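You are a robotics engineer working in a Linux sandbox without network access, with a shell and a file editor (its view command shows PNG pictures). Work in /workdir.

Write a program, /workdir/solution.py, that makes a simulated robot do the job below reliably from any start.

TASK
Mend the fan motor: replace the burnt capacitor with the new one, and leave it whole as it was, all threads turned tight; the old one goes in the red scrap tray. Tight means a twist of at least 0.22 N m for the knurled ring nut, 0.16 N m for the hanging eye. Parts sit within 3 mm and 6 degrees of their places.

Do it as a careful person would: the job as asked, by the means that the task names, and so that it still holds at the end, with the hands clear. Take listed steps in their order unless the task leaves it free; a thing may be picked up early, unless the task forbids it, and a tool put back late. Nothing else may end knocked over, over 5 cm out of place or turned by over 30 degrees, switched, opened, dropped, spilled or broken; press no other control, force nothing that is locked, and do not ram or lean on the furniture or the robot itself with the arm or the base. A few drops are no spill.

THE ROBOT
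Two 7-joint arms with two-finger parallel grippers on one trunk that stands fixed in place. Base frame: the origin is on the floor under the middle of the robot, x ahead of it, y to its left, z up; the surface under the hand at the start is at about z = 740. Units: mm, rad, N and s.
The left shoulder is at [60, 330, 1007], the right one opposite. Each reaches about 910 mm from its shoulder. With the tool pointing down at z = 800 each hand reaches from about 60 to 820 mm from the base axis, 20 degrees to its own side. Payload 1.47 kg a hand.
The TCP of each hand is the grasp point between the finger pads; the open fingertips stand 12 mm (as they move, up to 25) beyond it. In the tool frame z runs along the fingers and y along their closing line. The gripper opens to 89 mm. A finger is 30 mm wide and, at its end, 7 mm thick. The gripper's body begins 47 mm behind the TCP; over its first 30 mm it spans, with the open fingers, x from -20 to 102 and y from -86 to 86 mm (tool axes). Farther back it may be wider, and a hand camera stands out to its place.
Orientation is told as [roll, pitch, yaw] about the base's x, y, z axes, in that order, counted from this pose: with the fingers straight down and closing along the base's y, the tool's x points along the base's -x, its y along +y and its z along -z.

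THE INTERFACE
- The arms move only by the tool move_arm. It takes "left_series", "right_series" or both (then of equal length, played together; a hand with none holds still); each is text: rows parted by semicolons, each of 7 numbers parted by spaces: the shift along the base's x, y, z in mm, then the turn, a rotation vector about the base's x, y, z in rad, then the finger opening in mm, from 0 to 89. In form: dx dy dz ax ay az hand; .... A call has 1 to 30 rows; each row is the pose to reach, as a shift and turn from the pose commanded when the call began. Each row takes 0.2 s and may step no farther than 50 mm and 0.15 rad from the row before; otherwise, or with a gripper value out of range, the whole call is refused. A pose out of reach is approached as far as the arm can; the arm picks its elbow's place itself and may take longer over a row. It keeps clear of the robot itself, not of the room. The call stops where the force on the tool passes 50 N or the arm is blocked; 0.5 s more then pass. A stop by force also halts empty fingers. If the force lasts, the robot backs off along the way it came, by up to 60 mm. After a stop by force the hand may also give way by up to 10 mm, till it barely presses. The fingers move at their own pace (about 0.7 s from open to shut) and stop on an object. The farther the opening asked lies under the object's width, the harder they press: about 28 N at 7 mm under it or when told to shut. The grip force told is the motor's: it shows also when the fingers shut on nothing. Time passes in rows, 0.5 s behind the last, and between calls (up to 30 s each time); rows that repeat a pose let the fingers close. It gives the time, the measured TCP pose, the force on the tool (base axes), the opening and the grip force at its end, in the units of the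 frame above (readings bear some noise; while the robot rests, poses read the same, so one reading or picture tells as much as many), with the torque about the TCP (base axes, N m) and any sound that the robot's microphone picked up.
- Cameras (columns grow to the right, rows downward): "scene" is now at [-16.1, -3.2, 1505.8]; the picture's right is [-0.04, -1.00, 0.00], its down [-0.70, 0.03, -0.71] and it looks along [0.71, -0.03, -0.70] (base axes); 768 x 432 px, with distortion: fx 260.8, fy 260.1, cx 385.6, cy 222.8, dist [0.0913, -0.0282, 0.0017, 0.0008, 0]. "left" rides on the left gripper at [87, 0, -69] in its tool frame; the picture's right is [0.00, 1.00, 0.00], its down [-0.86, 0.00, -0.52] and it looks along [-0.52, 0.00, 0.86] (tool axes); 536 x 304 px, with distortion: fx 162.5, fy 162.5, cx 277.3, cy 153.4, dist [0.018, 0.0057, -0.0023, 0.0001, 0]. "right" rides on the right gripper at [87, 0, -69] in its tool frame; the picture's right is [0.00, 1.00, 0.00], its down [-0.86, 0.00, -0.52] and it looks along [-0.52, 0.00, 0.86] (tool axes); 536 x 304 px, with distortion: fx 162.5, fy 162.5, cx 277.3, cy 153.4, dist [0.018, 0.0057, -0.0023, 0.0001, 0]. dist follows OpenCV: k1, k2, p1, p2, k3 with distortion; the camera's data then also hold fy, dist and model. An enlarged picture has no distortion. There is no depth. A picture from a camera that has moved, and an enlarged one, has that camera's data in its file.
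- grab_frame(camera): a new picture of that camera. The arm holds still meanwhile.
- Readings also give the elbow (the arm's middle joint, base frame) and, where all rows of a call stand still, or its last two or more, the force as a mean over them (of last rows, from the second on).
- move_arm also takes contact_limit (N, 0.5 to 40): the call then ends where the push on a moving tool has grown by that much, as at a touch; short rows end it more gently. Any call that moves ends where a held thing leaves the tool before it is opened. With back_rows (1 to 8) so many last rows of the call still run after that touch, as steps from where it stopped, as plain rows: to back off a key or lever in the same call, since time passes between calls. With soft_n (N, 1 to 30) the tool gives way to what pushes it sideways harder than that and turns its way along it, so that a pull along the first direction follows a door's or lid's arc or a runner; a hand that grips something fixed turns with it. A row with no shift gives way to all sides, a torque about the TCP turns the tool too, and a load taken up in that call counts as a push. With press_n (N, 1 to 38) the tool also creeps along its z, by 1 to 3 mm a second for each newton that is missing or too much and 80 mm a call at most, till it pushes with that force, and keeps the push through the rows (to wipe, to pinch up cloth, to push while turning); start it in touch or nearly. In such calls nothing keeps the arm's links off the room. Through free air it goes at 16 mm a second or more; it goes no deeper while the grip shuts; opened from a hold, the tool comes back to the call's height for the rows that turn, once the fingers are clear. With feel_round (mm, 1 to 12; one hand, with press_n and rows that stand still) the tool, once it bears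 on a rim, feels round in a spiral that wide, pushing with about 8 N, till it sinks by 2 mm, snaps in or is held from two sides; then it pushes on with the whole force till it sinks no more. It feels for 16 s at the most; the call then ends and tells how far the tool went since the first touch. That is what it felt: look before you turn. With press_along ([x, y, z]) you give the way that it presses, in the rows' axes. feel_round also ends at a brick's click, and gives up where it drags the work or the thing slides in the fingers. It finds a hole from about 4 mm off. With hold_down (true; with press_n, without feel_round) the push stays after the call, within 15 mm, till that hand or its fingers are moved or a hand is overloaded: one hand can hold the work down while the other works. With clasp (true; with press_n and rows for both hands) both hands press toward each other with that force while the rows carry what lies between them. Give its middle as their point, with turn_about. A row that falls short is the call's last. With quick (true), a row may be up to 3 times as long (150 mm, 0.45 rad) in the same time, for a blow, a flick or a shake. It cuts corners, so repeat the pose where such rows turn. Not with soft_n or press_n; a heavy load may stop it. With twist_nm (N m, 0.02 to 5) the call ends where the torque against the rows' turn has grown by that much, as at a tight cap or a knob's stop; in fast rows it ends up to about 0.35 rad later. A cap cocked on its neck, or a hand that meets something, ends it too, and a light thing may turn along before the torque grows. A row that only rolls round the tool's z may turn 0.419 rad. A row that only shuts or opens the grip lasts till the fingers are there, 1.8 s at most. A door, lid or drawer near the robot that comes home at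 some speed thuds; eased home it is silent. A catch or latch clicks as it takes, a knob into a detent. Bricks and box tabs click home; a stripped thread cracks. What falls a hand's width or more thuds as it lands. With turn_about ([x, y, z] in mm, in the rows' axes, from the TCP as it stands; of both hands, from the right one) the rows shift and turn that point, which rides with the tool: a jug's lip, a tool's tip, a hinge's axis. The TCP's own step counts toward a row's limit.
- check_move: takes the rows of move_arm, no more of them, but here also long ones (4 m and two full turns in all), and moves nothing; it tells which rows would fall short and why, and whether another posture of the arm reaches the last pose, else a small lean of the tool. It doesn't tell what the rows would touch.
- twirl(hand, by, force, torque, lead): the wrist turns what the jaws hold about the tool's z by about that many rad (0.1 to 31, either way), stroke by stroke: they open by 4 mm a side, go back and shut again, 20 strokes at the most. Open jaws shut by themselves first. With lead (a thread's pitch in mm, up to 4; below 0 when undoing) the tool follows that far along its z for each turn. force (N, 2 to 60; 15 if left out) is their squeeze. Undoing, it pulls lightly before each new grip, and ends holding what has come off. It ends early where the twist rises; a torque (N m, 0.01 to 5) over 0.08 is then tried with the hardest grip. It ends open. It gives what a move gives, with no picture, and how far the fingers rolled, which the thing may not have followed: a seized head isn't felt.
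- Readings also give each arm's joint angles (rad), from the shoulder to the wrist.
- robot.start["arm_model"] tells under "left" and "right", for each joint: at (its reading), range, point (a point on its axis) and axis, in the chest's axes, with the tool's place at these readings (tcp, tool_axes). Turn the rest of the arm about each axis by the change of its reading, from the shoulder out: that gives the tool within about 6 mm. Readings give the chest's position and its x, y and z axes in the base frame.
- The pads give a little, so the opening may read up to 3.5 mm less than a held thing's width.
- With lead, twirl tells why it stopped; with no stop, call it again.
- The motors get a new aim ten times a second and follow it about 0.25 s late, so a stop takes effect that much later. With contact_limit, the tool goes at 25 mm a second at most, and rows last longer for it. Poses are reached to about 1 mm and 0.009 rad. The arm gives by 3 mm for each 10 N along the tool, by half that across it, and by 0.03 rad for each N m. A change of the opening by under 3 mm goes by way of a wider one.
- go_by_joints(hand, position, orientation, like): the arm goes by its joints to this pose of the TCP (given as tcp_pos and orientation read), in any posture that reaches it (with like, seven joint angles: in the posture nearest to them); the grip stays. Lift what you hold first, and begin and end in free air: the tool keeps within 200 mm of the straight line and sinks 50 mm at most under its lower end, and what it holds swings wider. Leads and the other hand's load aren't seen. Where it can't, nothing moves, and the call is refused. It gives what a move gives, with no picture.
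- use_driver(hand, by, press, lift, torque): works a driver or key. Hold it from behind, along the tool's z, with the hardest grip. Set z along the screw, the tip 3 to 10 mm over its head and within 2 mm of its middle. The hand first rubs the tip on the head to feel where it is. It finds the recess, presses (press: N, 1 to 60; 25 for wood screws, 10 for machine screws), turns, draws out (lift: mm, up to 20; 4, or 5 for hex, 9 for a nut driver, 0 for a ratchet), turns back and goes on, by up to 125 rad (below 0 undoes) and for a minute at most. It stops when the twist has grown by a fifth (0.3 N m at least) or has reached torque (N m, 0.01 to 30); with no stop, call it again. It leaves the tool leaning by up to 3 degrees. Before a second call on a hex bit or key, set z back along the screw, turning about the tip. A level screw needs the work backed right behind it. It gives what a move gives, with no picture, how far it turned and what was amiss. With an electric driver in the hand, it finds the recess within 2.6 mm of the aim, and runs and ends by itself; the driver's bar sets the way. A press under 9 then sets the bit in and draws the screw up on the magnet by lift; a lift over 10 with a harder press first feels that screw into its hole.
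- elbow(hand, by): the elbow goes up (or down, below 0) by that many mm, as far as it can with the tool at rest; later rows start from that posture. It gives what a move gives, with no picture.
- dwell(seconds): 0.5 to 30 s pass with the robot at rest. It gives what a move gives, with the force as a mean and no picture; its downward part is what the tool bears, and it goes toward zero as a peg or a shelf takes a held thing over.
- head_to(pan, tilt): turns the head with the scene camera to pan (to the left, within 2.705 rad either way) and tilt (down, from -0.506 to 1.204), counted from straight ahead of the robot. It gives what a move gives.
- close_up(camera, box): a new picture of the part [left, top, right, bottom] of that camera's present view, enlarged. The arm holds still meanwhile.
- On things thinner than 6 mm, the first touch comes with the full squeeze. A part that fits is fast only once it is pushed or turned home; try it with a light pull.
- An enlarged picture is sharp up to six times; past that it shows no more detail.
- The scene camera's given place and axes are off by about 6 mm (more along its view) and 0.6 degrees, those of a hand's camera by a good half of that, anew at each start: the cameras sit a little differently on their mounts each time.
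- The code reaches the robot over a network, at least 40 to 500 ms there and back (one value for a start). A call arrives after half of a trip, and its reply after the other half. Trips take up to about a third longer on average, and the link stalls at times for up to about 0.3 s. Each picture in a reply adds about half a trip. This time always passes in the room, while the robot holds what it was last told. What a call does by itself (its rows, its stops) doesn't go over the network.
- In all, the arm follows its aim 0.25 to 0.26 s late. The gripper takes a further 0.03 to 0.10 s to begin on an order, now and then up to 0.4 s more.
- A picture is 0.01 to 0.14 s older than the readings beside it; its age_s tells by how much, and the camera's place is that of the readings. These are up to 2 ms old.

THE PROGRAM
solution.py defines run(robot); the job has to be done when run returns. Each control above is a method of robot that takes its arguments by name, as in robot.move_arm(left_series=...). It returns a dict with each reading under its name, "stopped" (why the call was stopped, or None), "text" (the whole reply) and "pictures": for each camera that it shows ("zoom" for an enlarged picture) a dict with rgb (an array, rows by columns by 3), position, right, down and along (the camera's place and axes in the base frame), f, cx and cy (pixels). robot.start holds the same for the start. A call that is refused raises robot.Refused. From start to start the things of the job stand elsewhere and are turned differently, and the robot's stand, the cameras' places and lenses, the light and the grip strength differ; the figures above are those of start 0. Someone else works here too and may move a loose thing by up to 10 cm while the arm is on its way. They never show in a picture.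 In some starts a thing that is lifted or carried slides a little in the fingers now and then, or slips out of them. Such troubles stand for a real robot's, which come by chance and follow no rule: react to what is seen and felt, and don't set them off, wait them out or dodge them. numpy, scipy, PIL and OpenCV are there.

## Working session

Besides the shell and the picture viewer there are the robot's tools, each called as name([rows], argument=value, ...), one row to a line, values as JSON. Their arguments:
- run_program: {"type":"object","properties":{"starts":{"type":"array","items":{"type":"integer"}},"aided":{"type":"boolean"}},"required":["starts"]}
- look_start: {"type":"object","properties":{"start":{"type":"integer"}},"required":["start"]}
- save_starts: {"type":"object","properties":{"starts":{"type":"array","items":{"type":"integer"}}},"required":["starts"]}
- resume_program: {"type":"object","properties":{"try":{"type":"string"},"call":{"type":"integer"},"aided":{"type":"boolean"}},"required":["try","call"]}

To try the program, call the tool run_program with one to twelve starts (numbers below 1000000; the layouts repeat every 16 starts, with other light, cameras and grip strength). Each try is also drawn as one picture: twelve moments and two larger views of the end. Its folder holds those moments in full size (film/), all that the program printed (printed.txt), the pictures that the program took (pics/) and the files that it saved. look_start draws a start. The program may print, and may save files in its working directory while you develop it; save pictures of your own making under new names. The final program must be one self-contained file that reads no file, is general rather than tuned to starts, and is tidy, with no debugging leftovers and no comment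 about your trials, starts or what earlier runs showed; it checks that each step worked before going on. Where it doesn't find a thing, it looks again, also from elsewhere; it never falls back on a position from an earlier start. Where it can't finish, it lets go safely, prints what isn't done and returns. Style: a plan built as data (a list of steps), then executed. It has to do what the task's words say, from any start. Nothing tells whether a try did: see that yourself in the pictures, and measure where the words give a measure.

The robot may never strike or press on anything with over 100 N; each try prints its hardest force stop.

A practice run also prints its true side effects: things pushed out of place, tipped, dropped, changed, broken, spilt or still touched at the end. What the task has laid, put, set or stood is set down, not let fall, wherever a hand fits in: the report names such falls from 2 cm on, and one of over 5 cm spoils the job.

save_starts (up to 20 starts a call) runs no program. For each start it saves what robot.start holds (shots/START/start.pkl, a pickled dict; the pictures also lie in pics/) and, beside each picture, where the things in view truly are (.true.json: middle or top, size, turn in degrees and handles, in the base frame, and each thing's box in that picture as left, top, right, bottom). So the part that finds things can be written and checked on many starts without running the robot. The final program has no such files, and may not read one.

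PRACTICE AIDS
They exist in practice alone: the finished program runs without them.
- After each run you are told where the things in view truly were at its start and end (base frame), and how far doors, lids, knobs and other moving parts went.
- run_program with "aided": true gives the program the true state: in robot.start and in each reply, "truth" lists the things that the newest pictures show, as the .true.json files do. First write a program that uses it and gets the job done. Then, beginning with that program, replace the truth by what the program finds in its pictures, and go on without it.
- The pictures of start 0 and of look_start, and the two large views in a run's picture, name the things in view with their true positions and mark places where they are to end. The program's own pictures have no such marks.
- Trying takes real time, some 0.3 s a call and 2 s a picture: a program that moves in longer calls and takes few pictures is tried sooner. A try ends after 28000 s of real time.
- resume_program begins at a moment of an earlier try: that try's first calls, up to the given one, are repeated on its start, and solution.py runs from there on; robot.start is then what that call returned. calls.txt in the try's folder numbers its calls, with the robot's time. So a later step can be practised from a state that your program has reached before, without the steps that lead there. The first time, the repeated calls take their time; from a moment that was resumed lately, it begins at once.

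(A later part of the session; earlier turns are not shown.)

```bash
cd /workdir && ./build.sh && wc -l src/*.py solution.py && cat src/10_motion.py src/20_parts.py
```

```text
1649 solution.py
   289 src/10_motion.py
   137 src/20_parts.py
   175 src/30_sight.py
   156 src/35_match.py
   153 src/40_bench.py
    85 src/50_mover.py
   192 src/55_finder.py
   196 src/60_handler.py
   218 src/70_job.py
    48 src/80_plan.py
  1649 solution.py
  3298 total
"""Replaces the burnt capacitor of a fan motor and puts the motor together again.

The plan at the end of the file lists the steps. Units are mm, rad and N, in the robot's base frame.
"""
import itertools
import math
from dataclasses import dataclass, replace
from functools import cache, cached_property

import cv2
import numpy as np
from scipy.optimize import least_squares, minimize
from scipy.spatial.transform import Rotation

X, Y, UP = np.eye(3)
TOOL_DOWN = np.diag([-1.0, 1.0, -1.0])
ROUND = math.pi / 12
SWINGS = sorted(np.arange(-6, 6) * 2 * ROUND, key=abs)
ROLL_LIMIT = 2.75  # of the wrist, to either side
ARM_LENGTH = 643.0  # from the shoulder to the wrist, nearly stretched


class Trouble(Exception):
    """A step did not work out."""


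class Dropped(Trouble):
    """A part has left the fingers."""

    def __init__(self, part, pose):
        super().__init__(f"the {part.name} slipped out of the fingers")
        self.part, self.pose = part, pose


# ---------------------------------------------------------------- geometry

def wrap(angle):
    return (angle + math.pi) % (2 * math.pi) - math.pi


def turn(vector):
    return Rotation.from_rotvec(vector).as_matrix()


def turn_vector(axes):
    return Rotation.from_matrix(axes).as_rotvec()


def turn_between(start, end):
    """The shortest turn from one direction to another."""
    return Rotation.align_vectors([end], [start])[0].as_rotvec()


def rot_z(angle):
    return turn([0.0, 0.0, angle])


def rot_y(angle):
    return turn([0.0, angle, 0.0])


def unit(vector):
    return np.asarray(vector, float) / np.linalg.norm(vector)


def level_distance(a, b):
    return np.linalg.norm(a[..., :2] - b[..., :2], axis=-1)


@dataclass(frozen=True, eq=False)
class Pose:
    """A place with three axes (the columns of a rotation matrix)."""
    pos: np.ndarray
    axes: np.ndarray

    def __matmul__(self, other):
        return Pose(self.carry(other.pos), self.axes @ other.axes)

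    def inverse(self):
        return Pose(-self.axes.T @ self.pos, self.axes.T)

    def carry(self, points):
        return np.asarray(points, float) @ self.axes.T + self.pos

    def shifted(self, delta):
        return Pose(self.pos + delta, self.axes)

    def spun(self, angle):
        return Pose(self.pos, rot_z(angle) @ self.axes)

    @property
    def yaw(self):
        return math.atan2(-self.axes[0, 1], self.axes[1, 1])

    @property
    def stands(self):
        return self.axes[2, 2] > 0.99


def upright(pos, yaw=0.0):
    return Pose(np.array(pos, float), rot_z(yaw))


def tool_pose(pos, yaw, lean=0.0):
    """The tool pointing down, turned by yaw; a positive lean raises the camera side."""
    return Pose(np.array(pos, float), rot_z(yaw) @ rot_y(lean) @ TOOL_DOWN)


# ---------------------------------------------------------------- the arms

def fingertip(opening):
    """How far the fingertips stand beyond the TCP at an opening."""
    return float(np.interp(opening, [0, 10, 25, 40, 55, 70, 89], [24.3, 25.2, 25.3, 24.2, 22.1, 18.9, 12.5]))


@cache
def hand_points(*openings):
    """Points on the outline of the fingers, the gripper's body and the wrist, in the tool frame."""
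    fingers = [(x, side * (opening / 2 + out), fingertip(opening) - back)
               for opening in openings for x in (-15, -5, 5, 15) for side in (-1, 1)
               for out, back in ((0, 0), (8, 0), (17, 18), (26, 33), (34, 48))]
    body = [(x, y, -47) for x in (-20, 0, 20) for y in np.linspace(-86, 86, 9)]
    camera = [(x, y, z) for x in (40, 60, 80, 102) for y in (-40, -20, 0, 20, 40) for z in (-47, -90)]
    wrist = [(r * math.cos(a), r * math.sin(a), z) for r, z in ((52, -100), (62, -170), (62, -250))
             for a in np.arange(16) * math.pi / 8]
    return np.array(fingers + body + camera + wrist, float)


class Hand:
    """One arm: its latest readings, its moves and what it holds."""

    def __init__(self, robot, side):
        self.robot, self.side = robot, side
        self.sign = 1.0 if side == "left" else -1.0
        self.shoulder = np.array([60.0, 330.0 * self.sign, 1007.0])
        self.load, self.hold, self.load_width = None, None, 0.0
        self.snapped = False  # whether a catch was heard since the last grip
        self.missed = []      # poses that the arm did not get to
        self.read(robot.start)
        self.grip = min(self.opening, 89.0)

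    def read(self, reply):
        side = self.side
        self.pos = np.array(reply[side + "_tcp_pos"], float)
        self.pose = Pose(self.pos, Rotation.from_euler("xyz", reply[side + "_orientation"]).as_matrix() @ TOOL_DOWN)
        self.opening = reply[side + "_opening"]
        self.twist = reply[side + "_ft_torque"][2]
        self.joints = reply[side + "_joint angles"]
        self.wrist_roll = self.sign * self.joints[6]
        self.stopped = reply["stopped"]
        self.snapped |= "snap" in reply["text"]

    def bearing(self, pos):
        return math.atan2(pos[1] - self.shoulder[1], pos[0] - self.shoulder[0])

    def roll_for(self, pose):
        """The wrist's roll at a pose: 0 with the camera facing away from the shoulder."""
        return wrap(pose.yaw - self.bearing(pose.pos) - math.pi + 0.25 * self.sign) - 0.25 * self.sign

    def swing_to(self, goal):
        """The turn about the vertical that takes the tool to a pose with the wrist within its range."""
        roll = self.wrist_roll + wrap(self.roll_for(self.pose) - self.wrist_roll)
        return self.roll_for(goal) - roll + wrap(self.bearing(goal.pos) - self.bearing(self.pos))

    def stretch_for(self, pose):
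        """The distance from the shoulder to the wrist joint at a pose."""
        wrist = pose.carry([0, 0, -247]) - self.shoulder
        along = wrist @ pose.axes[:, 2]
        return math.hypot(along, np.linalg.norm(wrist - along * pose.axes[:, 2]) - 76)

    def reaches(self, pose):
        if any(level_distance(pose.pos, miss.pos) < 40 and np.abs(pose.axes - miss.axes).max() < 0.2 for miss in self.missed):
            return False
        body = pose.carry([0, 0, -60])
        if level_distance(body, self.shoulder) < 175 or level_distance(body, self.shoulder * [1, -1, 1]) < 290:
            return False
        least = 100 if pose.axes[2, 2] < -0.99 else 210
        return least < self.stretch_for(pose) < ARM_LENGTH - 13 and -3.15 < self.sign * self.roll_for(pose) < 2.6

    def drawn_in(self, pose):
        """A pose, shifted toward the shoulder as far as it lies out of reach."""
        return pose.shifted(max(self.stretch_for(pose) - ARM_LENGTH, 0) * 1.15 * unit((self.shoulder - pose.pos) * [1, 1, 0]))

    def expect(self, goal):
        """Checks that the tool is about at a pose."""
        if np.linalg.norm(goal.pos - self.pos) > 12 or np.abs(goal.axes - self.pose.axes).max() > 0.1:
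            self.missed.append(goal)
            raise Trouble(f"the {self.side} hand did not get to its goal")

    def rest_pose(self):
        pos = self.shoulder + [210, 210 * self.sign, 143]
        return tool_pose(pos, self.bearing(pos) + math.pi + np.clip(self.wrist_roll, -2.0, 2.0))

    def outline(self):
        """Points on the hand and on what it holds, in the tool frame."""
        points = hand_points(round(self.opening), round(self.opening if self.load else self.grip))
        return np.vstack([points, self.hold.carry(self.load.points)]) if self.load else points

    def order(self, control, **arguments):
        try:
            self.read(control(**arguments))
        except self.robot.Refused as refusal:
            raise Trouble(f"a move of the {self.side} arm was refused: {refusal}")

    def play(self, rows, **options):
        text = "; ".join(" ".join(f"{value:.4f}" for value in [*row, self.grip]) for row in rows)
        self.order(self.robot.move_arm, **{self.side + "_series": text}, **options)
        if self.load and self.opening < max(0.5 * self.load_width, self.load_width - 9):
            part, self.load = self.load, None
            self.set_grip(self.load_width + 12)  # the fingers may have shut on something else
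            raise Dropped(part, self.pose @ self.hold)

    def stay(self, rows=1, **options):
        self.play([[0.0] * 6] * rows, **options)

    def set_grip(self, opening):
        self.grip = opening
        self.stay()

    def shift(self, delta, step=40.0, **options):
        count = min(max(1, math.ceil(np.linalg.norm(delta) / step)), 30)
        self.play([[*(delta * k / count), 0, 0, 0] for k in range(1, count + 1)], **options)

    def roll(self, angle, rise=0.0, step=0.41, rest=0, **options):
        count = max(1, math.ceil(abs(angle) / step))
        rows = [[0, 0, rise * k / count, 0, 0, angle * k / count] for k in range(1, count + 1)]
        self.play(rows + rows[-1:] * rest, **options)

    def way_to(self, goal, swing):
        """The straight way to a pose, rolling by about the swing, as a function of 0..1; and the angle turned."""
        start = self.pose
        tilt = turn_between(start.axes[:, 2], goal.axes[:, 2])
        swing += wrap(-turn_vector(start.axes.T @ turn(-tilt) @ goal.axes)[2] - swing)

        def way(t):
            return Pose(start.pos + t * (goal.pos - start.pos), turn(tilt * t) @ start.axes @ rot_z(-swing * t))
        return way, abs(swing) + np.linalg.norm(tilt)

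    def go(self, goal, swing=0.0, step=45.0, **options):
        """Moves straight to a pose; tells whether it got there."""
        for _ in range(4):
            way, angle = self.way_to(goal, swing)
            count = max(1, math.ceil(np.linalg.norm(goal.pos - self.pos) / step), math.ceil(angle / 0.14))
            poses = [way(k / count) for k in range(1, min(count, 20 if angle > 2.8 else 30) + 1)]
            self.play([[*(p.pos - self.pos), *turn_vector(p.axes @ self.pose.axes.T)] for p in poses], **options)
            if self.stopped or len(poses) == count and np.linalg.norm(goal.pos - self.pos) < 8:
                return not self.stopped
            swing *= 1 - len(poses) / count
        return False

    def retire(self):
        """From high up, goes by the joints to the resting place and into the arm's plain posture."""
        rest = self.rest_pose()
        posture = [-self.sign * self.bearing(rest.pos), -0.6, 0.0, 2.0, 0.0, 1.7, self.sign * self.roll_for(rest)]
        self.order(self.robot.go_by_joints, hand=self.side, position=rest.pos.tolist(), orientation=[0.0, 0.0, rest.yaw], like=posture)
        self.expect(rest)

    def unwind(self):
        """The arm can wind itself into a posture that leads nowhere, with the elbow or the wrist turned over."""
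        _, pitch, swivel, _, twist, bend, _ = self.joints
        if abs(swivel) > 1.7 or abs(math.sin(pitch) * math.sin(swivel)) > 0.75 or bend < 0 and abs(twist) > 1.3:
            rest = self.rest_pose().pos
            self.go(self.drawn_in(self.pose.shifted((rest[2] - self.pos[2]) * UP)), step=20)
            if self.pos[2] < rest[2] - 70:
                self.go(Pose(rest, self.pose.axes), step=20, contact_limit=10)
            if self.pos[2] < rest[2] - 170:
                raise Trouble(f"the {self.side} arm cannot rise")
            self.retire()

    def settle(self, goal, within=0.5, tries=3):
        """Takes out the small error that a move leaves."""
        self.expect(goal)
        for _ in range(tries):
            error, twist = goal.pos - self.pos, turn_vector(goal.axes @ self.pose.axes.T)
            if np.abs(error / [1, 1, 1.5]).max() < within and np.abs(twist).max() < 0.012:
                break
            self.play([[*(0.8 * error), *(0.8 * twist)]])

    def lower(self, depth, force=4.0):
        """Goes down till something is felt; tells whether it was."""
        end = self.pos[2] - depth
        self.shift(-depth * UP, step=2.5, contact_limit=force)
        return bool(self.stopped) or self.pos[2] > end + 3

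    def comes_up(self):
        """Tries a light pull; tells whether the held part follows."""
        height = self.pos[2]
        self.shift(6 * UP, step=2, contact_limit=6)
        return self.pos[2] > height + 3


# ---------------------------------------------------------------- the things

def block(x, y, z):
    return np.array(list(itertools.product(x, y, z)), float)


def turned(*profile):
    """A round body about z, from (radius, height) pairs."""
    angles = np.arange(32) * math.pi / 16
    return np.array([(r * math.cos(a), r * math.sin(a), z) for r, z in profile for a in angles])


def ring(radius, wire, height):
    """A ring in the x-z plane, as a chain of convex pieces."""
    section = turned((wire, 0.0))[::2] + [radius, 0, 0]
    sections = [section @ rot_y(a).T + height * UP for a in np.arange(17) * math.pi / 8]
    return [np.vstack(pair) for pair in zip(sections, sections[1:])]


@cache
def twin_patches(x, y, z):
    return block(np.linspace(*x, 6), np.outer((-1, 1), np.linspace(*y, 8)).ravel(), (z,))[None]


def ball(middle, radius):
    return np.asarray(middle) + radius * np.vstack([np.eye(3), -np.eye(3)])


def diameters(height, width):
    return tuple((height, rot_z(angle) @ Y, width) for angle in np.arange(12) * math.pi / 12)


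@dataclass(frozen=True, eq=False)
class Part:
    """A loose thing. Its frame: origin in the middle of its foot, z up, y along the fingers' closing line."""
    name: str
    pieces: list         # its shape, as convex clouds of points
    tint: str
    period: float        # the turn about z after which it is the same again
    toppled: tuple = ()  # the turns about x and y (degrees) by which it can lie otherwise than upright
    pinches: tuple = ()  # where fingers can hold it: height, closing line, width; the first is used on the motor
    grip: float = 0.0    # on the motor: the TCP over its foot,
    opening: float = 0.0  # and the opening of the fingers round it
    seat: tuple = ()     # its foot on the motor: from the shaft, and over the table
    way_out: tuple = ()  # from the seat: toward the shoulder, and up
    push: float = 5.0    # the force that brings it down there
    pitch: float = 0.0   # of its thread,
    thread: float = 0.0  # and how far over the seat that begins
    tight: float = 0.0   # N m

    @cached_property
    def points(self):
        return np.vstack(self.pieces)

    @cached_property
    def height(self):
        return self.points[:, 2].max()

    @cached_property
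    def middle(self):
        return self.height / 2 * UP

    @cached_property
    def radius(self):
        return np.linalg.norm(self.points - self.middle, axis=1).max()

    @cached_property
    def size(self):
        return np.prod(np.ptp(self.points, axis=0)) ** (1 / 3)

    @property
    def width(self):
        return self.pinches[0][2]

    def resting(self, axes, place):
        """Its pose with these axes when it rests with its middle over a place."""
        return Pose(place - [*(axes @ self.middle)[:2], (self.points @ axes[2]).min()], axes)

    def half_turn(self, axis):
        """Half a turn about its middle, as a pose in its own frame."""
        return Pose(self.middle - turn(math.pi * axis) @ self.middle, turn(math.pi * axis))

    def nearest_alike(self, pose, known):
        """Of the poses that look the same as a pose, the one most like a known pose."""
        if not known or self.period != ROUND:
            return pose
        axis = pose.axes[:, 2]
        if self is NUT and axis @ known.axes[:, 2] < 0:
            axis = -axis
        axes = turn(turn_between(known.axes[:, 2], axis)) @ known.axes
        return Pose(pose.carry(self.middle) - axes @ self.middle, axes)

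    def ways_to_rest(self, place):
        """Poses in which it may rest at a place, in steps of 15 degrees."""
        poses = [self.resting(rot_z(yaw), place) for yaw in np.arange(0, self.period - 0.01, ROUND)]
        for angles in self.toppled:
            axes = turn(np.radians([*angles, 0]))
            poses += [self.resting(rot_z(yaw) @ axes, place) for yaw in np.arange(24) * ROUND]
        return poses


CAPACITOR = dict(pieces=[block((-9, 9), (-19, 19), (0, 28))],
                 toppled=((0, 90), (90, 0)), pinches=((16, Y, 38), (16, X, 18), (14, UP, 28)),
                 grip=35, opening=54, seat=(-31, 66), way_out=((0, 24),), push=18.0)
EYE = Part("hanging eye", [turned((11, 0), (11, 16)), *ring(15, 4, 32)], "steel", math.pi,
           toppled=((102, 0),), pinches=((32, Y, 8), (32, X, 38), (25.5, UP, 51), (8, X, 22)),
           grip=46, opening=55, seat=(0, 154), way_out=((0, 26),), pitch=1.25, thread=4.5, tight=0.16)
NUT = Part("ring nut", [turned((18, 0), (18, 12))], "brass", ROUND,
           toppled=((0, 90),), pinches=diameters(6, 36) + ((6, UP, 12),),
           grip=25.7, opening=52, seat=(0, 138), way_out=((0, 42),), pitch=1.5, thread=9.0, tight=0.22)
CANOPY = Part("canopy", [turned((59.5, 0), (59.5, 28), (52, 44), (20, 58)), turned((19.75, 50), (19.75, 76))], "cream", ROUND,
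              pinches=diameters(70, 39.5), grip=83, opening=58, seat=(0, 62), way_out=((0, 50), (30, 88), (32, 120)))
CLIP = Part("clip", [block((-6, 6), (-26, 26), (29, 32)), block((-6, 6), (-26, -23.3), (0, 32)),
                     block((-6, 6), (23.3, 26), (0, 32))], "orange", math.pi,
            toppled=((0, 90), (0, 180), (90, 0)), pinches=((20, Y, 52), (30, X, 12)),
            grip=36, opening=66, seat=(-31, 66), way_out=((0, 42),), push=18.0)
OLD = Part("burnt capacitor", tint="burnt", period=math.pi, **CAPACITOR)
NEW = Part("new capacitor", tint="blue", period=2 * math.pi, **CAPACITOR)
TRAY = Part("scrap tray", [block((-47, 47), (-62, 62), (0, 4)),
                           *(block((45 * side, 50 * side), (-60, 60), (2, 30)) for side in (-1, 1)),
                           *(block((-45, 45), (60 * side, 65 * side), (2, 30)) for side in (-1, 1))], "red", math.pi)

# The new capacitor has two lines of print on top and two contacts underneath. For each of these faces: the way it
# looks, its height, and its patches that are marked (1) or blank (-1), as ranges of x and of y to either side.
MARKINGS = [(1, 28, [(1, (0, 6), (0, 6)), (1, (2, 6), (12, 15.5)), (-1, (-6, -2), (12, 15.5))]),
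            (-1, 0, [(1, (-1.5, 1.5), (8.5, 11.5)), (-1, (-6, 6), (0, 5)), (-1, (4.5, 7), (7, 15)), (-1, (-7, -4.5), (7, 15))])]

BOARD_HEIGHT, HOUSING_HEIGHT, TRAY_FLOOR = 13.0, 62.0, 4.0
BOARD = [block((-100, 100), (-110, 110), (0, BOARD_HEIGHT)), block((-12, 12), (-128, 128), (0, 8))]
HOUSING = [turned((91, 0), (91, HOUSING_HEIGHT)),
           *(block((80, 110), (-17, 17), (0, 34)) @ rot_z(k * 2 * math.pi / 3) for k in range(3))]
FITTINGS = [turned((9, 0), (9, 168)), block((-44, -18), (-23, 23), (0, 74))]  # the shaft and the socket
CANOPY_ASLANT = CANOPY.resting(rot_y(math.pi / 4), np.array([33.5, 0, HOUSING_HEIGHT]))  # leaning on the shaft's tip
VENT_COUNT, VENT_RADIUS = 24, 67.5
LEAFLET_SLOPE, LEAFLET_HEIGHT = 2.8, 270.0
```

```bash
cd /workdir && cat src/35_match.py src/40_bench.py
```

```text
# ---------------------------------------------------------------- fitting shapes to pictures

FREE = np.diag([1, 1, 1, 0.04, 0.04, 0.04])  # steps of a pose: a shift, and a turn about the part's middle
ON_TABLE, SPIN = FREE[[0, 1, 5]], FREE[[5]]


@dataclass(frozen=True)
class Match:
    pose: Pose
    score: float
    outline: float  # the share of the outline that lies on edges
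    fill: float     # the share of the inside that has the part's colour

    def beats(self, other, margin):
        return self.score > other.score + margin * abs(other.score)


class Evidence:
    """What a picture says for a part: its colour inside a silhouette, and edges along the outline."""
    PAD = 200

    def __init__(self, view, part, near):
        self.view, self.part = view, part
        self.scale = view.f / np.linalg.norm(near - view.pos)
        self.size = self.scale * part.size
        steep, cosine, sine = view.slopes
        faint = max(0.008, 3 * np.percentile(steep, 30))
        ridge = (steep / cv2.dilate(steep, square(2))) ** 2 * steep ** 2 / (steep ** 2 + faint ** 2)
        black = view.tint("black")
        seen = 1 - cv2.erode(black, square(1))
        self.tint = tint = view.tint(part.tint, self.scale)
        self.marks = np.zeros_like(tint)
        if part is NEW:
            self.marks = cv2.morphologyEx(tint, cv2.MORPH_BLACKHAT, square(3.5 * self.scale))
        if part is OLD:  # its top is mottled rather than brown
            mottled = cv2.morphologyEx(ramp(steep, 0.012, 0.03), cv2.MORPH_CLOSE, square(3 * self.scale))
            tint = np.maximum(tint, 0.7 * view.tint("warm") * cv2.morphologyEx(mottled, cv2.MORPH_OPEN, square(4 * self.scale)))
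        if part is NUT:  # its glare tells nothing either way
            tint = np.maximum(tint, view.tint("white") / 2)
        colour = (2 * (tint + self.marks) - 1) * (1 - black)
        layers = np.dstack([colour, ridge * cosine * seen, ridge * sine * seen, seen])
        self.layers = np.pad(layers.astype(np.float32), ((self.PAD,) * 2, (self.PAD,) * 2, (0, 0)))

    def template(self, pose):
        """The silhouette's corner in the layers, and the weights of its pixels."""
        outlines = [self.view.project(pose.carry(piece)) for piece in self.part.pieces]
        corner = np.floor(np.vstack(outlines).min(0)).astype(int) - 3
        size = np.minimum(np.ceil(np.vstack(outlines).max(0)).astype(int) + 4 - corner, 600)
        mask = np.zeros(size[::-1] * 3, np.uint8)
        for outline in outlines:
            cv2.fillConvexPoly(mask, cv2.convexHull(np.int32(((outline - corner) * 3 + 1) * 8)), 255, shift=3)
        mask = cv2.GaussianBlur(cv2.resize(mask, tuple(size), interpolation=cv2.INTER_AREA) / np.float32(255), (3, 3), 0.6)
        dx, dy = cv2.Sobel(mask, -1, 1, 0) / 8, cv2.Sobel(mask, -1, 0, 1) / 8
        steep = np.hypot(dx, dy) + 1e-6
        edge = np.dstack([(dx * dx - dy * dy) / steep, 2 * dx * dy / steep, -0.2 * steep]) / np.float32(1.5 * self.size)
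        return corner + self.PAD, np.dstack([mask / np.float32(self.size ** 2), edge])

    def window(self, corner, size):
        if (corner < 0).any() or (corner + size > self.layers.shape[1::-1]).any():
            return np.zeros((*size[::-1], 4), np.float32)
        return self.layers[corner[1]:corner[1] + size[1], corner[0]:corner[0] + size[0]]

    def judge(self, pose):
        """The score of a pose, and the shares of its outline and its inside that the picture bears out."""
        corner, weights = self.template(pose)
        layers = self.window(corner, np.array(weights.shape[1::-1]))
        colour, cosine, sine, length = np.einsum("ijk,ijk->k", layers, weights)
        area = np.einsum("ij,ij", layers[..., 3], weights[..., 0])
        length = min(length, 0.5 * weights[..., 3].sum())
        return colour + cosine + sine + length, (cosine + sine) / (-3 * length), (1 + colour / max(area, 1e-6)) / 2

    def markings(self, pose):
        """How well the marks on the new capacitor fit a pose."""
        for side, z, marks in MARKINGS:
            facing = side * pose.axes[:, 2] @ unit(self.view.pos - pose.carry(z * UP))
            if facing > 0.15:
                return facing * sum(sign * self.view.sample(self.marks, pose.carry(twin_patches(x, y, z))).mean()
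                                    for sign, x, y in marks)
        return 0.0

    def blending(self, pose):
        """The share of the picture close round a pose that has the part's colour too."""
        outside = np.ones(self.tint.shape, np.uint8)
        cv2.fillConvexPoly(outside, cv2.convexHull(np.int32(self.view.project(pose.carry(self.part.points)))), 0)
        away = cv2.distanceTransform(outside, cv2.DIST_L2, 5) / self.scale
        surroundings = self.tint[(away > 2) & (away < 7)]
        return np.mean(surroundings > 0.75) if surroundings.size else 1.0

    def slide(self, pose, reach):
        """Slides a pose on its level to where it fits best."""
        corner, weights = self.template(pose)
        span = min(int(reach * self.scale) + 1, self.PAD // 2)
        layers = self.window(corner - span, np.array(weights.shape[1::-1]) + 2 * span)
        shift = np.array(cv2.minMaxLoc(cv2.matchTemplate(layers, weights, cv2.TM_CCORR))[3]) - span
        middle = pose.carry(self.part.middle)
        return pose.shifted(self.view.on_level(self.view.project(middle) + shift, middle[2]) - middle)


class Matcher:
    """Fits a part to one or more pictures."""

    def __init__(self, views, part, near):
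        self.views, self.part = views, part
        self.fine = [Evidence(view, part, near) for view in views]
        self.coarse = [Evidence(e.view.shrunk(min(1.0, 40 / e.size)), part, near) for e in self.fine]

    def judge(self, pose, evidence=None):
        return Match(pose, *np.mean([e.judge(pose) for e in evidence or self.fine], axis=0))

    def convinces(self, match):
        blending = np.mean([evidence.blending(match.pose) for evidence in self.fine])
        return match.outline > max(0.38, blending + 0.2) and match.fill > 0.3 and match.outline + match.fill > 1.05

    def climb(self, pose, moves, evidence):
        """The best match near a pose, by the allowed moves."""
        middle = pose.carry(self.part.middle)

        def moved(x):
            shift, swing = np.split(x @ moves * 2.5 / evidence[0].scale, 2)
            return Pose(middle + shift + turn(swing) @ (pose.pos - middle), turn(swing) @ pose.axes)
        simplex = np.vstack([np.zeros(len(moves)), np.eye(len(moves))]) - 1 / (len(moves) + 1)
        best = minimize(lambda x: 0.001 * x @ x - self.judge(moved(x), evidence).score, simplex[0], method="Nelder-Mead",
                        options=dict(initial_simplex=simplex, xatol=0.08, fatol=1.0, maxfev=15 * len(moves) ** 2))
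        return self.judge(moved(best.x), evidence)

    def fit(self, guesses, reach, moves=ON_TABLE):
        """The best match, from coarse to fine, starting from several guesses."""
        def best(matches, count):
            return sorted(matches, key=lambda match: -match.score)[:count]
        guesses = [self.coarse[0].slide(guess, reach) if reach else guess for guess in guesses]
        matches = best((self.judge(guess, self.coarse) for guess in guesses), 6)
        matches = best((self.climb(match.pose, moves, self.coarse) for match in matches), 3)
        return best((self.climb(match.pose, moves, self.fine) for match in matches), 1)[0]

    def fit_resting(self, places, known):
        """The best match of the part resting near one of the places: upright, toppled, or else leaning on something.

        A single picture tells poorly on which side a part lies, so the side that is known then holds.
        """
        guesses = [pose for place in places for pose in self.part.ways_to_rest(np.array(place))]
        if known and len(self.views) == 1:
            guesses = [pose for pose in guesses if abs(pose.axes[2] @ known.axes[2]) > 0.9] or guesses
        groups = [pose for pose in guesses if pose.stands], [pose for pose in guesses if not pose.stands]
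        matches = [self.fit(group, 35) for group in groups if group]
        match = matches[-1] if matches[-1].beats(matches[0], 0.1) else matches[0]
        if len(self.views) > 1 and len(places) > 1:
            leaning = self.climb(match.pose, FREE, self.fine)
            match = leaning if leaning.beats(match, 0.2) else match
        return self.read_markings(match) if self.part is NEW else match

    def read_markings(self, match):
        """Of the four poses that give the new capacitor the same silhouette, the one that its markings bear out."""
        poses = [match.pose, *(match.pose @ self.part.half_turn(axis) for axis in (X, Y, UP))]
        return self.judge(max(poses, key=lambda pose: sum(evidence.markings(pose) for evidence in self.fine)))


# ---------------------------------------------------------------- the bench

CELL = 4.0
GRID = np.stack(np.meshgrid(np.arange(100, 1200, CELL), np.arange(-760, 860, CELL), indexing="ij"), -1)


def cell_of(points):
    index = np.clip(np.round((points[..., :2] - GRID[0, 0]) / CELL), 0, np.array(GRID.shape[:2]) - 1).astype(int)
    return index[..., 0], index[..., 1]


def relief(pieces):
    """A chart of the tops of convex pieces."""
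    chart = np.zeros(GRID.shape[:2], np.float32)
    for piece in sorted(pieces, key=lambda piece: piece[:, 2].max()):
        corners = np.int32((piece[:, 1::-1] - GRID[0, 0, ::-1]) / CELL * 16)
        cv2.fillConvexPoly(chart, cv2.convexHull(corners), float(piece[:, 2].max()), shift=4)
    return chart


def disc(radius):
    return cv2.getStructuringElement(cv2.MORPH_ELLIPSE, (2 * round(radius / CELL) + 1,) * 2)


def widened(chart, margin):
    return cv2.dilate(np.float32(chart), disc(margin))


def patches(mask, narrowest):
    """The connected patches of a mask without its narrow parts: for each cell, the area of its patch."""
    _, labels, stats, _ = cv2.connectedComponentsWithStats(cv2.morphologyEx(np.uint8(mask), cv2.MORPH_OPEN, disc(narrowest / 2)))
    return (labels > 0) * stats[labels, cv2.CC_STAT_AREA] * CELL ** 2


def hull(mask):
    return relief([np.c_[GRID[mask], np.ones(mask.sum())]] if mask.any() else []) > 0


def overlap(terrain, points):
    """How far a cloud of points (or each of several) must rise to be clear of a terrain."""
    return (terrain[cell_of(points)] - points[..., 2]).max(-1)


class Bench:
    """What is known of the table: where it is free, and where the motor, the leaflet and the loose things are."""

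    def __init__(self):
        self.level = 740.0
        self.free = self.top = np.zeros(GRID.shape[:2], bool)
        self.leaflet = np.zeros(GRID.shape[:2], np.float32)
        self.motor, self.eye_yaw = None, 0.0
        self.poses = {}  # of the parts that rest somewhere
        self.lost = {}   # the parts to be looked for, each with the point where to look first

    def cells(self, height=0.0):
        return np.dstack([GRID, np.full(GRID.shape[:2], self.level + height)])

    def chart(self, view):
        """Finds the table top, the motor and the leaflet in a picture from the head."""
        areas = patches(view.sample(view.tint("grey") * (view.slopes[0] < 0.025), self.cells()) > 0.5, 12)
        self.free = areas >= max(areas.max(), 1)
        self.top = hull(self.free)
        radii = np.hypot(*np.mgrid[-32:33, -32:33]) * CELL
        housing, board = np.float32(radii < 80), np.float32((radii > 85) & (radii < 125))
        cream = cv2.filter2D(view.sample(view.tint("cream"), self.cells(HOUSING_HEIGHT)), -1, housing / housing.sum())
        wood = cv2.filter2D(view.sample(view.tint("wood"), self.cells(BOARD_HEIGHT)), -1, board / board.sum())
        likeness = cream * wood * self.top
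        if likeness.max() < 0.08:
            raise Trouble("the motor is not in sight")
        self.place_motor(upright(self.cells()[likeness == likeness.max()][0]))
        outline = self.motor.carry(turned((150, 0), (120, 62), (80, 120), (35, 215)))
        behind_motor = relief([view.on_level(view.project(outline), self.level)]) > 0
        paper = widened(view.sample(view.tint("cream") + view.tint("white"), self.cells()) > 0.5, 4) > 0
        behind_leaflet = hull(patches(paper & self.top & ~self.free & ~behind_motor, 16) > 60 ** 2)
        self.leaflet = np.minimum(LEAFLET_SLOPE * CELL * np.cumsum(behind_leaflet, axis=0), LEAFLET_HEIGHT)

    def place_motor(self, pose, parts=(EYE, NUT, CANOPY, CLIP, OLD)):
        self.motor, self.level = pose, pose.pos[2]
        self.poses.update({part: self.seat(part) for part in parts})

    def lose(self, part, pose=None):
        """Notes that a part is no longer where it was thought to be."""
        self.lost[part] = self.poses.pop(part, pose).carry(part.middle)

    def seat(self, part):
        return self.motor @ upright([part.seat[0], 0.0, part.seat[1]], self.eye_yaw if part is EYE else 0.0)

    def on_seat(self, part):
        """Whether a part stands in its place on the motor, be it home or loose."""
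        local = self.seat(part).inverse() @ self.poses.get(part, upright([0, 0, 0]))
        return np.hypot(*local.pos[:2]) < 6 and -4 < local.pos[2] < 22 and local.axes[2, 2] > 0.96

    def in_tray(self, part):
        return part in self.poses and (np.abs((self.poses[TRAY].inverse() @ self.poses[part]).carry(part.middle)) < [45, 60, 30]).all()

    def terrain(self, margin, skip=()):
        """A chart of the heights of all that stands on the table, widened by a margin."""
        pieces = [self.motor.carry(piece) for piece in BOARD + HOUSING + FITTINGS]
        pieces += [pose.carry(piece) for part, pose in self.poses.items() if part not in skip for piece in part.pieces]
        return widened(np.maximum(relief(pieces), self.level + self.leaflet), margin)

    def airspace(self):
        """The heights that a travelling hand stays above. A lost part may be anywhere, and lean on something."""
        unseen = max((part.height if part is TRAY else 2.6 * part.radius for part in self.lost), default=0.0)
        return np.maximum(self.terrain(14), self.level + unseen) + 20

    def spots(self, room):
        """Places on the table that are far enough from its edge and from all that stands on it."""
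        free = self.free & (self.terrain(0) < self.level + 1)
        return self.cells()[::4, ::4][cv2.distanceTransform(np.uint8(free), cv2.DIST_L2, 5)[::4, ::4] * CELL > room]

    def supports(self, part, place):
        """The heights of what a part may rest on near a place."""
        if part is TRAY:
            return [self.level]
        near = level_distance(GRID, place) < part.radius + 15
        heights, counts = np.unique(self.terrain(0, [part])[near], return_counts=True)
        heights = list(heights[(counts > 0.2 * counts.max(initial=0)) | (heights < self.level + 1)]) or [self.level]
        if level_distance(self.seat(part).pos, place) < 30:
            heights += [self.seat(part).pos[2], self.seat(part).pos[2] + 7]
        return heights

    def sightings(self, view, part):
        """Places where a picture shows a part's colour: first on the open table, then on the motor and in the tray."""
        view = view.shrunk(min(1.0, 0.6 * (view.pos[2] - self.level) / view.f))
        ground = view.on_level(np.dstack(np.mgrid[:view.rgb.shape[0], :view.rgb.shape[1]][::-1]), self.level)
        terrain, points = self.terrain(12), ground.copy()
        for z in np.arange(self.level + 4, min(view.pos[2] - 20, terrain.max()), 8):
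            higher = view.pos + (ground - view.pos) * (view.pos[2] - z) / (view.pos[2] - self.level)
            hit = terrain[cell_of(higher)] >= z
            points[hit] = higher[hit]
        cells = cell_of(points)
        covered = terrain > self.terrain(12, [other for other in self.poses if other is not TRAY])
        known = (covered | (widened(self.leaflet, 12) > 0) | ~self.top)[cells] | (level_distance(GRID[cells], points) > CELL)
        distances = np.linalg.norm(points - view.pos, axis=-1)
        share = ramp(view.tint(part.tint, view.f / np.median(distances)), 0.4, 0.7) * ~known
        areas = share * (distances / view.f) ** 2 * (((points - view.pos) @ view.pose.axes[:, 2]) / distances) ** 3
        places = []
        for zone in (points[..., 2] < self.level + 1, points[..., 2] >= self.level + 1):
            chart = np.zeros(GRID.shape[:2], np.float32)
            np.add.at(chart, cells, areas * zone)
            for _ in range(3):
                mass = cv2.filter2D(chart, -1, np.float32(disc(1.2 * part.radius)))
                if mass.max() < 0.2 * part.size ** 2:
                    break
                peak = GRID[mass == mass.max()][0]
                near = zone & (level_distance(GRID[cells], peak) < 1.2 * part.radius + 2 * CELL)
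                place = np.average(points[near], axis=0, weights=areas[near])
                places.append(view.on_level(view.project(place), place[2] + part.height / 2))
                chart[level_distance(GRID, peak) < 2 * part.radius] = 0
        return places
```

```bash
cd /workdir && cat src/50_mover.py src/55_finder.py
```

```text
# ---------------------------------------------------------------- getting about

def upper_corners(values):
    """The indices of the corners of the upper hull of evenly spaced values."""
    corners = []
    for k, value in enumerate(values):
        while len(corners) > 1:
            a, b = corners[-2:]
            if values[b] > values[a] + (value - values[a]) * (b - a) / (k - a) + 4:
                break
            corners.pop()
        corners.append(k)
    return corners


class Mover:
    """Takes the hands about over the bench, one at a time."""

    def __init__(self, robot):
        self.robot = robot
        self.hands = self.left, self.right = Hand(robot, "left"), Hand(robot, "right")
        self.bench = Bench()
        self.working = None

    def rest(self):
        """Takes the working hand up and aside."""
        if self.working:
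            self.travel(self.working, self.working.rest_pose())
            self.working.retire()
            self.working = None

    def travel(self, hand, goal):
        """Takes a hand to a pose, over whatever stands in the way. Close to things it comes down gently."""
        if self.working is not hand:
            self.rest()
            self.working = hand
        hand.unwind()
        swing, outline = hand.swing_to(goal), hand.outline()
        way, _ = hand.way_to(goal, swing)
        shares = np.linspace(0, 1, 41)
        lifts = np.maximum(overlap(self.bench.airspace(), np.array([way(t).carry(outline) for t in shares])), 0)
        corners = upper_corners(lifts)
        for before, k in zip([0] + corners, corners):
            if k or lifts[0] > 3:
                hand.go(hand.drawn_in(way(shares[k]).shifted(lifts[k] * UP)), swing * (shares[k] - shares[before]))
                if hand.stopped:
                    hand.stay(4)
                    raise Trouble(f"the {hand.side} hand was stopped on its way")
        if lifts[-1] > 1:
            hand.go(goal, step=5, contact_limit=8)
        hand.expect(goal)

    def come_down(self, hand, tool, part):
        """Brings the open fingers down round a part."""
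        top = self.bench.poses[part].carry(part.points)[:, 2].max()
        above = tool.shifted((top + 20 - tool.carry(hand_points(hand.grip))[:, 2].min()) * UP)
        self.travel(hand, above)
        hand.settle(above, within=1.5)
        if not hand.go(tool, step=5, contact_limit=8) and hand.pos[2] > tool.pos[2] + 2:
            self.bench.lose(part)
            hand.go(above, step=10)
            raise Trouble(f"the fingers met something at the {part.name}")
        hand.settle(tool)

    def touch_top(self, part, reach, force):
        """Feels for a part on its seat with the fingertips and presses on it; tells how far it stands over the seat."""
        hand = self.left
        opening = 0.0 if part is EYE else 8.0 if part.seat[0] else 22.0
        top = self.bench.seat(part).pos + (part.height + fingertip(opening)) * UP
        if level_distance(hand.pos, top) < 5 and hand.pose.axes[2, 2] < -0.999:
            above = tool_pose(top + reach * UP, hand.pose.yaw)
            hand.go(above, step=15)
        else:
            above = tool_pose(top + reach * UP, self.bench.motor.yaw)
            self.travel(hand, above)
        hand.set_grip(opening)
        hand.settle(above, within=1.0)
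        excess = -math.inf
        if hand.lower(reach + 9):
            hand.stay(6, press_n=force)
            excess = hand.pos[2] - top[2]
        hand.shift(20 * UP, step=10)
        return excess


# ---------------------------------------------------------------- finding things

class Finder(Mover):
    """Keeps the bench up to date from the cameras and by touch."""

    def __init__(self, robot):
        super().__init__(robot)
        self.head = Camera(robot)
        self.cameras = {hand: Camera(robot, hand) for hand in self.hands}

    def overview(self):
        self.rest()
        return self.head.look(block((260, 1050), (-480, 620), (self.bench.level,)))

    def survey(self):
        """Takes the arms out of the head's view and charts the table."""
        bench = self.bench
        for hand in self.hands:
            hand.retire()
        self.robot.head_to(pan=0.0, tilt=0.8)
        self.head.look()
        view = self.overview()
        self.head.learn_grey(bench.cells()[40:175:4, 90:290:4].reshape(-1, 3), view)
        bench.chart(view)
        for camera in self.cameras.values():
            camera.learn_grey(bench.spots(20))
        for part in (NEW, TRAY):
            bench.lost[part] = next(iter(bench.sightings(view, part)), bench.motor.pos)

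    def measure_motor(self):
        """Looks at the motor's vents from all sides and touches its top; this also calibrates the left camera."""
        hand, camera, bench = self.left, self.cameras[self.left], self.bench
        hand.grip = 89.0
        sightings = []
        for roll, lean in ((2.4, 0.0), (1.6, 0.3), (0.8, 0.0), (0.0, 0.4), (-0.8, 0.0), (-1.6, -0.3), (-2.4, 0.0)):
            foot = bench.motor.pos
            inward = unit((hand.shoulder - foot) * [1, 1, 0])
            tool = tool_pose(foot + 240 * UP + 45 * inward, hand.bearing(foot) + math.pi + roll, lean)
            self.travel(hand, tool.shifted(-tool.axes[:, 2] * [120, 120, 0]))
            view = camera.look(turned((95 if sightings else 130, HOUSING_HEIGHT)) + foot)
            if vents := find_vents(view, foot, bench.level + HOUSING_HEIGHT):
                sightings.append((camera.reading, vents[0]))
                bench.place_motor(upright([*vents[1], bench.level]))
        if len(sightings) < 5:
            raise Trouble("the motor's vents are not in sight")
        bench.place_motor(calibrate(camera, sightings, bench.motor.pos, 10.0))
        excess = self.touch_top(EYE, 15, 4.0)
        if not abs(excess) < 8:
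            raise Trouble("the top of the motor is not where it was seen")
        bench.place_motor(calibrate(camera, sightings, bench.motor.pos + excess * UP, 0.1))

    # ------------------------------------------------------------ looking closely

    def viewpoint(self, hand, target, distance, yaw, part=None):
        """A pose near a yaw from which a hand's camera sees a point from at least a distance, or None."""
        mount, outline = self.cameras[hand].mount, hand.outline()
        airspace, terrain = self.bench.airspace(), self.bench.terrain(0, [part])
        choices = itertools.product((0, 30, 60, 100, 150), (0.0, 0.3, 0.55, -0.25), SWINGS)
        for farther, lean, swing in sorted(choices, key=lambda c: c[0] / 150 + abs(c[1]) + abs(c[2])):
            tool = tool_pose([0, 0, 0], yaw + swing, lean)
            tool = tool.shifted(target - (tool @ mount).carry((distance + farther) * UP))
            sight = np.linspace(target, (tool @ mount).pos, 40)[6:]
            if hand.reaches(tool) and overlap(airspace, tool.carry(outline)) < 0 and overlap(terrain, sight) < 0:
                return tool
        return None

    def look_at(self, part, place, hands, yaw=None):
        """Close pictures of a place, or None. The calibrated left camera takes two, a quarter turn apart."""
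        distance = 140 + 1.2 * part.radius
        for hand in hands:
            if not hand.load:
                hand.grip = 89.0
            if tool := self.viewpoint(hand, place, distance, hand.pose.yaw if yaw is None else yaw, part):
                tools, views = [tool], []
                if hand is self.left:
                    tools.insert(0, self.viewpoint(hand, place, distance, tool.yaw - math.copysign(1.6, hand.roll_for(tool)), part))
                for tool in tools:
                    self.travel(hand, tool)
                    views.append(self.cameras[hand].look(ball(place, part.radius + 28)))
                return Matcher(views[::-1], part, place)
        return None

    def inspect(self, part, place, hands=None, yaw=None):
        """Looks closely for a part near a place and notes how it rests; tells whether it is there."""
        known = self.bench.poses.get(part)
        for _ in range(3):
            matcher = self.look_at(part, place, hands or self.hands, yaw)
            if not matcher:
                return False
            match = matcher.fit_resting([[*place[:2], height] for height in self.bench.supports(part, place)], known)
            if not matcher.convinces(match):
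                return False
            before, place = place, match.pose.carry(part.middle)
            if level_distance(before, place) < 20:
                break
        self.bench.poses[part] = part.nearest_alike(match.pose, known)
        self.bench.lost.pop(part, None)
        return True

    def confirm(self, part, hand, yaw=None):
        """Looks whether a part is still in its place, and for it if not."""
        if not self.inspect(part, self.bench.poses[part].carry(part.middle), [hand], yaw):
            self.bench.lose(part)
            self.search(part)

    def see_eye(self):
        """Finds which way the eye's ring stands on the shaft."""
        pose = self.bench.poses[EYE]
        matcher = self.look_at(EYE, pose.carry(EYE.middle), [self.left], self.bench.motor.yaw + 0.7)
        match = matcher and matcher.fit([pose.spun(k * ROUND) for k in range(12)], 0, SPIN)
        if not match or match.outline < 0.3:
            raise Trouble("the hanging eye is not to be made out")
        self.bench.poses[EYE] = match.pose

    def note_eye(self):
        self.see_eye()
        self.bench.eye_yaw = self.bench.poses[EYE].yaw - self.bench.motor.yaw

    def see_canopy_aslant(self):
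        """Finds to which side the canopy leans when it is caught on the shaft's tip."""
        motor = self.bench.motor
        matcher = self.look_at(CANOPY, motor.carry(CANOPY_ASLANT.carry(CANOPY.middle) * UP), [self.left])
        match = matcher and matcher.fit([motor.spun(k * ROUND / 2) @ CANOPY_ASLANT for k in range(48)], 0)
        if not match or match.outline < 0.35:
            raise Trouble("the canopy is not to be made out")
        self.bench.poses[CANOPY] = match.pose

    def see_socket(self):
        """Finds on which side of the shaft the clip sits."""
        bench = self.bench
        matcher = self.look_at(CANOPY, bench.seat(CANOPY).carry(25 * UP), [self.left], bench.motor.yaw)
        if not matcher:
            raise Trouble("no hand can look at the socket")
        matcher = Matcher(matcher.views, CLIP, bench.seat(CLIP).pos)
        motors = [bench.motor.spun(k * 2 * math.pi / VENT_COUNT) for k in range(VENT_COUNT)]
        matches = [matcher.judge(motor @ bench.motor.inverse() @ bench.seat(CLIP)) for motor in motors]
        best = np.argmax([match.score for match in matches])
        if matches[best].fill < 0.4:
            raise Trouble("the clip is not to be made out")
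        bench.place_motor(motors[best], (CLIP, OLD))

    # ------------------------------------------------------------ searching

    def look_round(self, place):
        """A wide picture of the table round a place, or None."""
        target = np.array([*place[:2], max(self.bench.terrain(10)[cell_of(place)], self.bench.level + 100)])
        for hand in self.hands:
            if tool := self.viewpoint(hand, target, 190, hand.pose.yaw):
                self.travel(hand, tool)
                return self.cameras[hand].look()
        return None

    def outlooks(self, place):
        """Pictures of the table: round a place, from the head, and from all sides of the motor."""
        yield self.look_round(place)
        yield self.overview()
        for k in range(6):
            yield self.look_round(self.bench.motor.carry(rot_z(k * math.pi / 3) @ [-170, 0, 0]))

    def feel_on_shaft(self, part):
        """Feels whether a part is on the shaft, and notes how it rests there."""
        excess = self.touch_top(part, 225 - part.seat[1] - part.height, 4.0)
        if part is CANOPY and excess > 20:
            self.see_canopy_aslant()
        elif -3 < excess < 20:
            self.bench.poses[part] = self.bench.seat(part).shifted(excess * UP)
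            if part is EYE:
                self.see_eye()
        return part in self.bench.poses

    def search(self, part):
        """Finds a lost part."""
        bench = self.bench
        if part not in bench.lost:
            return
        place = bench.lost[part]
        if part in (EYE, NUT, CANOPY) and level_distance(place, bench.motor.pos) < 40 + 1.5 * part.radius:
            if self.feel_on_shaft(part):
                del bench.lost[part]
                return
        if self.inspect(part, np.array([*place[:2], min(bench.supports(part, place))]) + part.middle):
            return
        tried = []
        for view in filter(None, self.outlooks(place)):
            for sighting in bench.sightings(view, part):
                if all(level_distance(sighting, other) > 15 for other in tried):
                    tried.append(sighting)
                    if self.inspect(part, sighting):
                        return
        raise Trouble(f"the {part.name} is nowhere to be seen")
```

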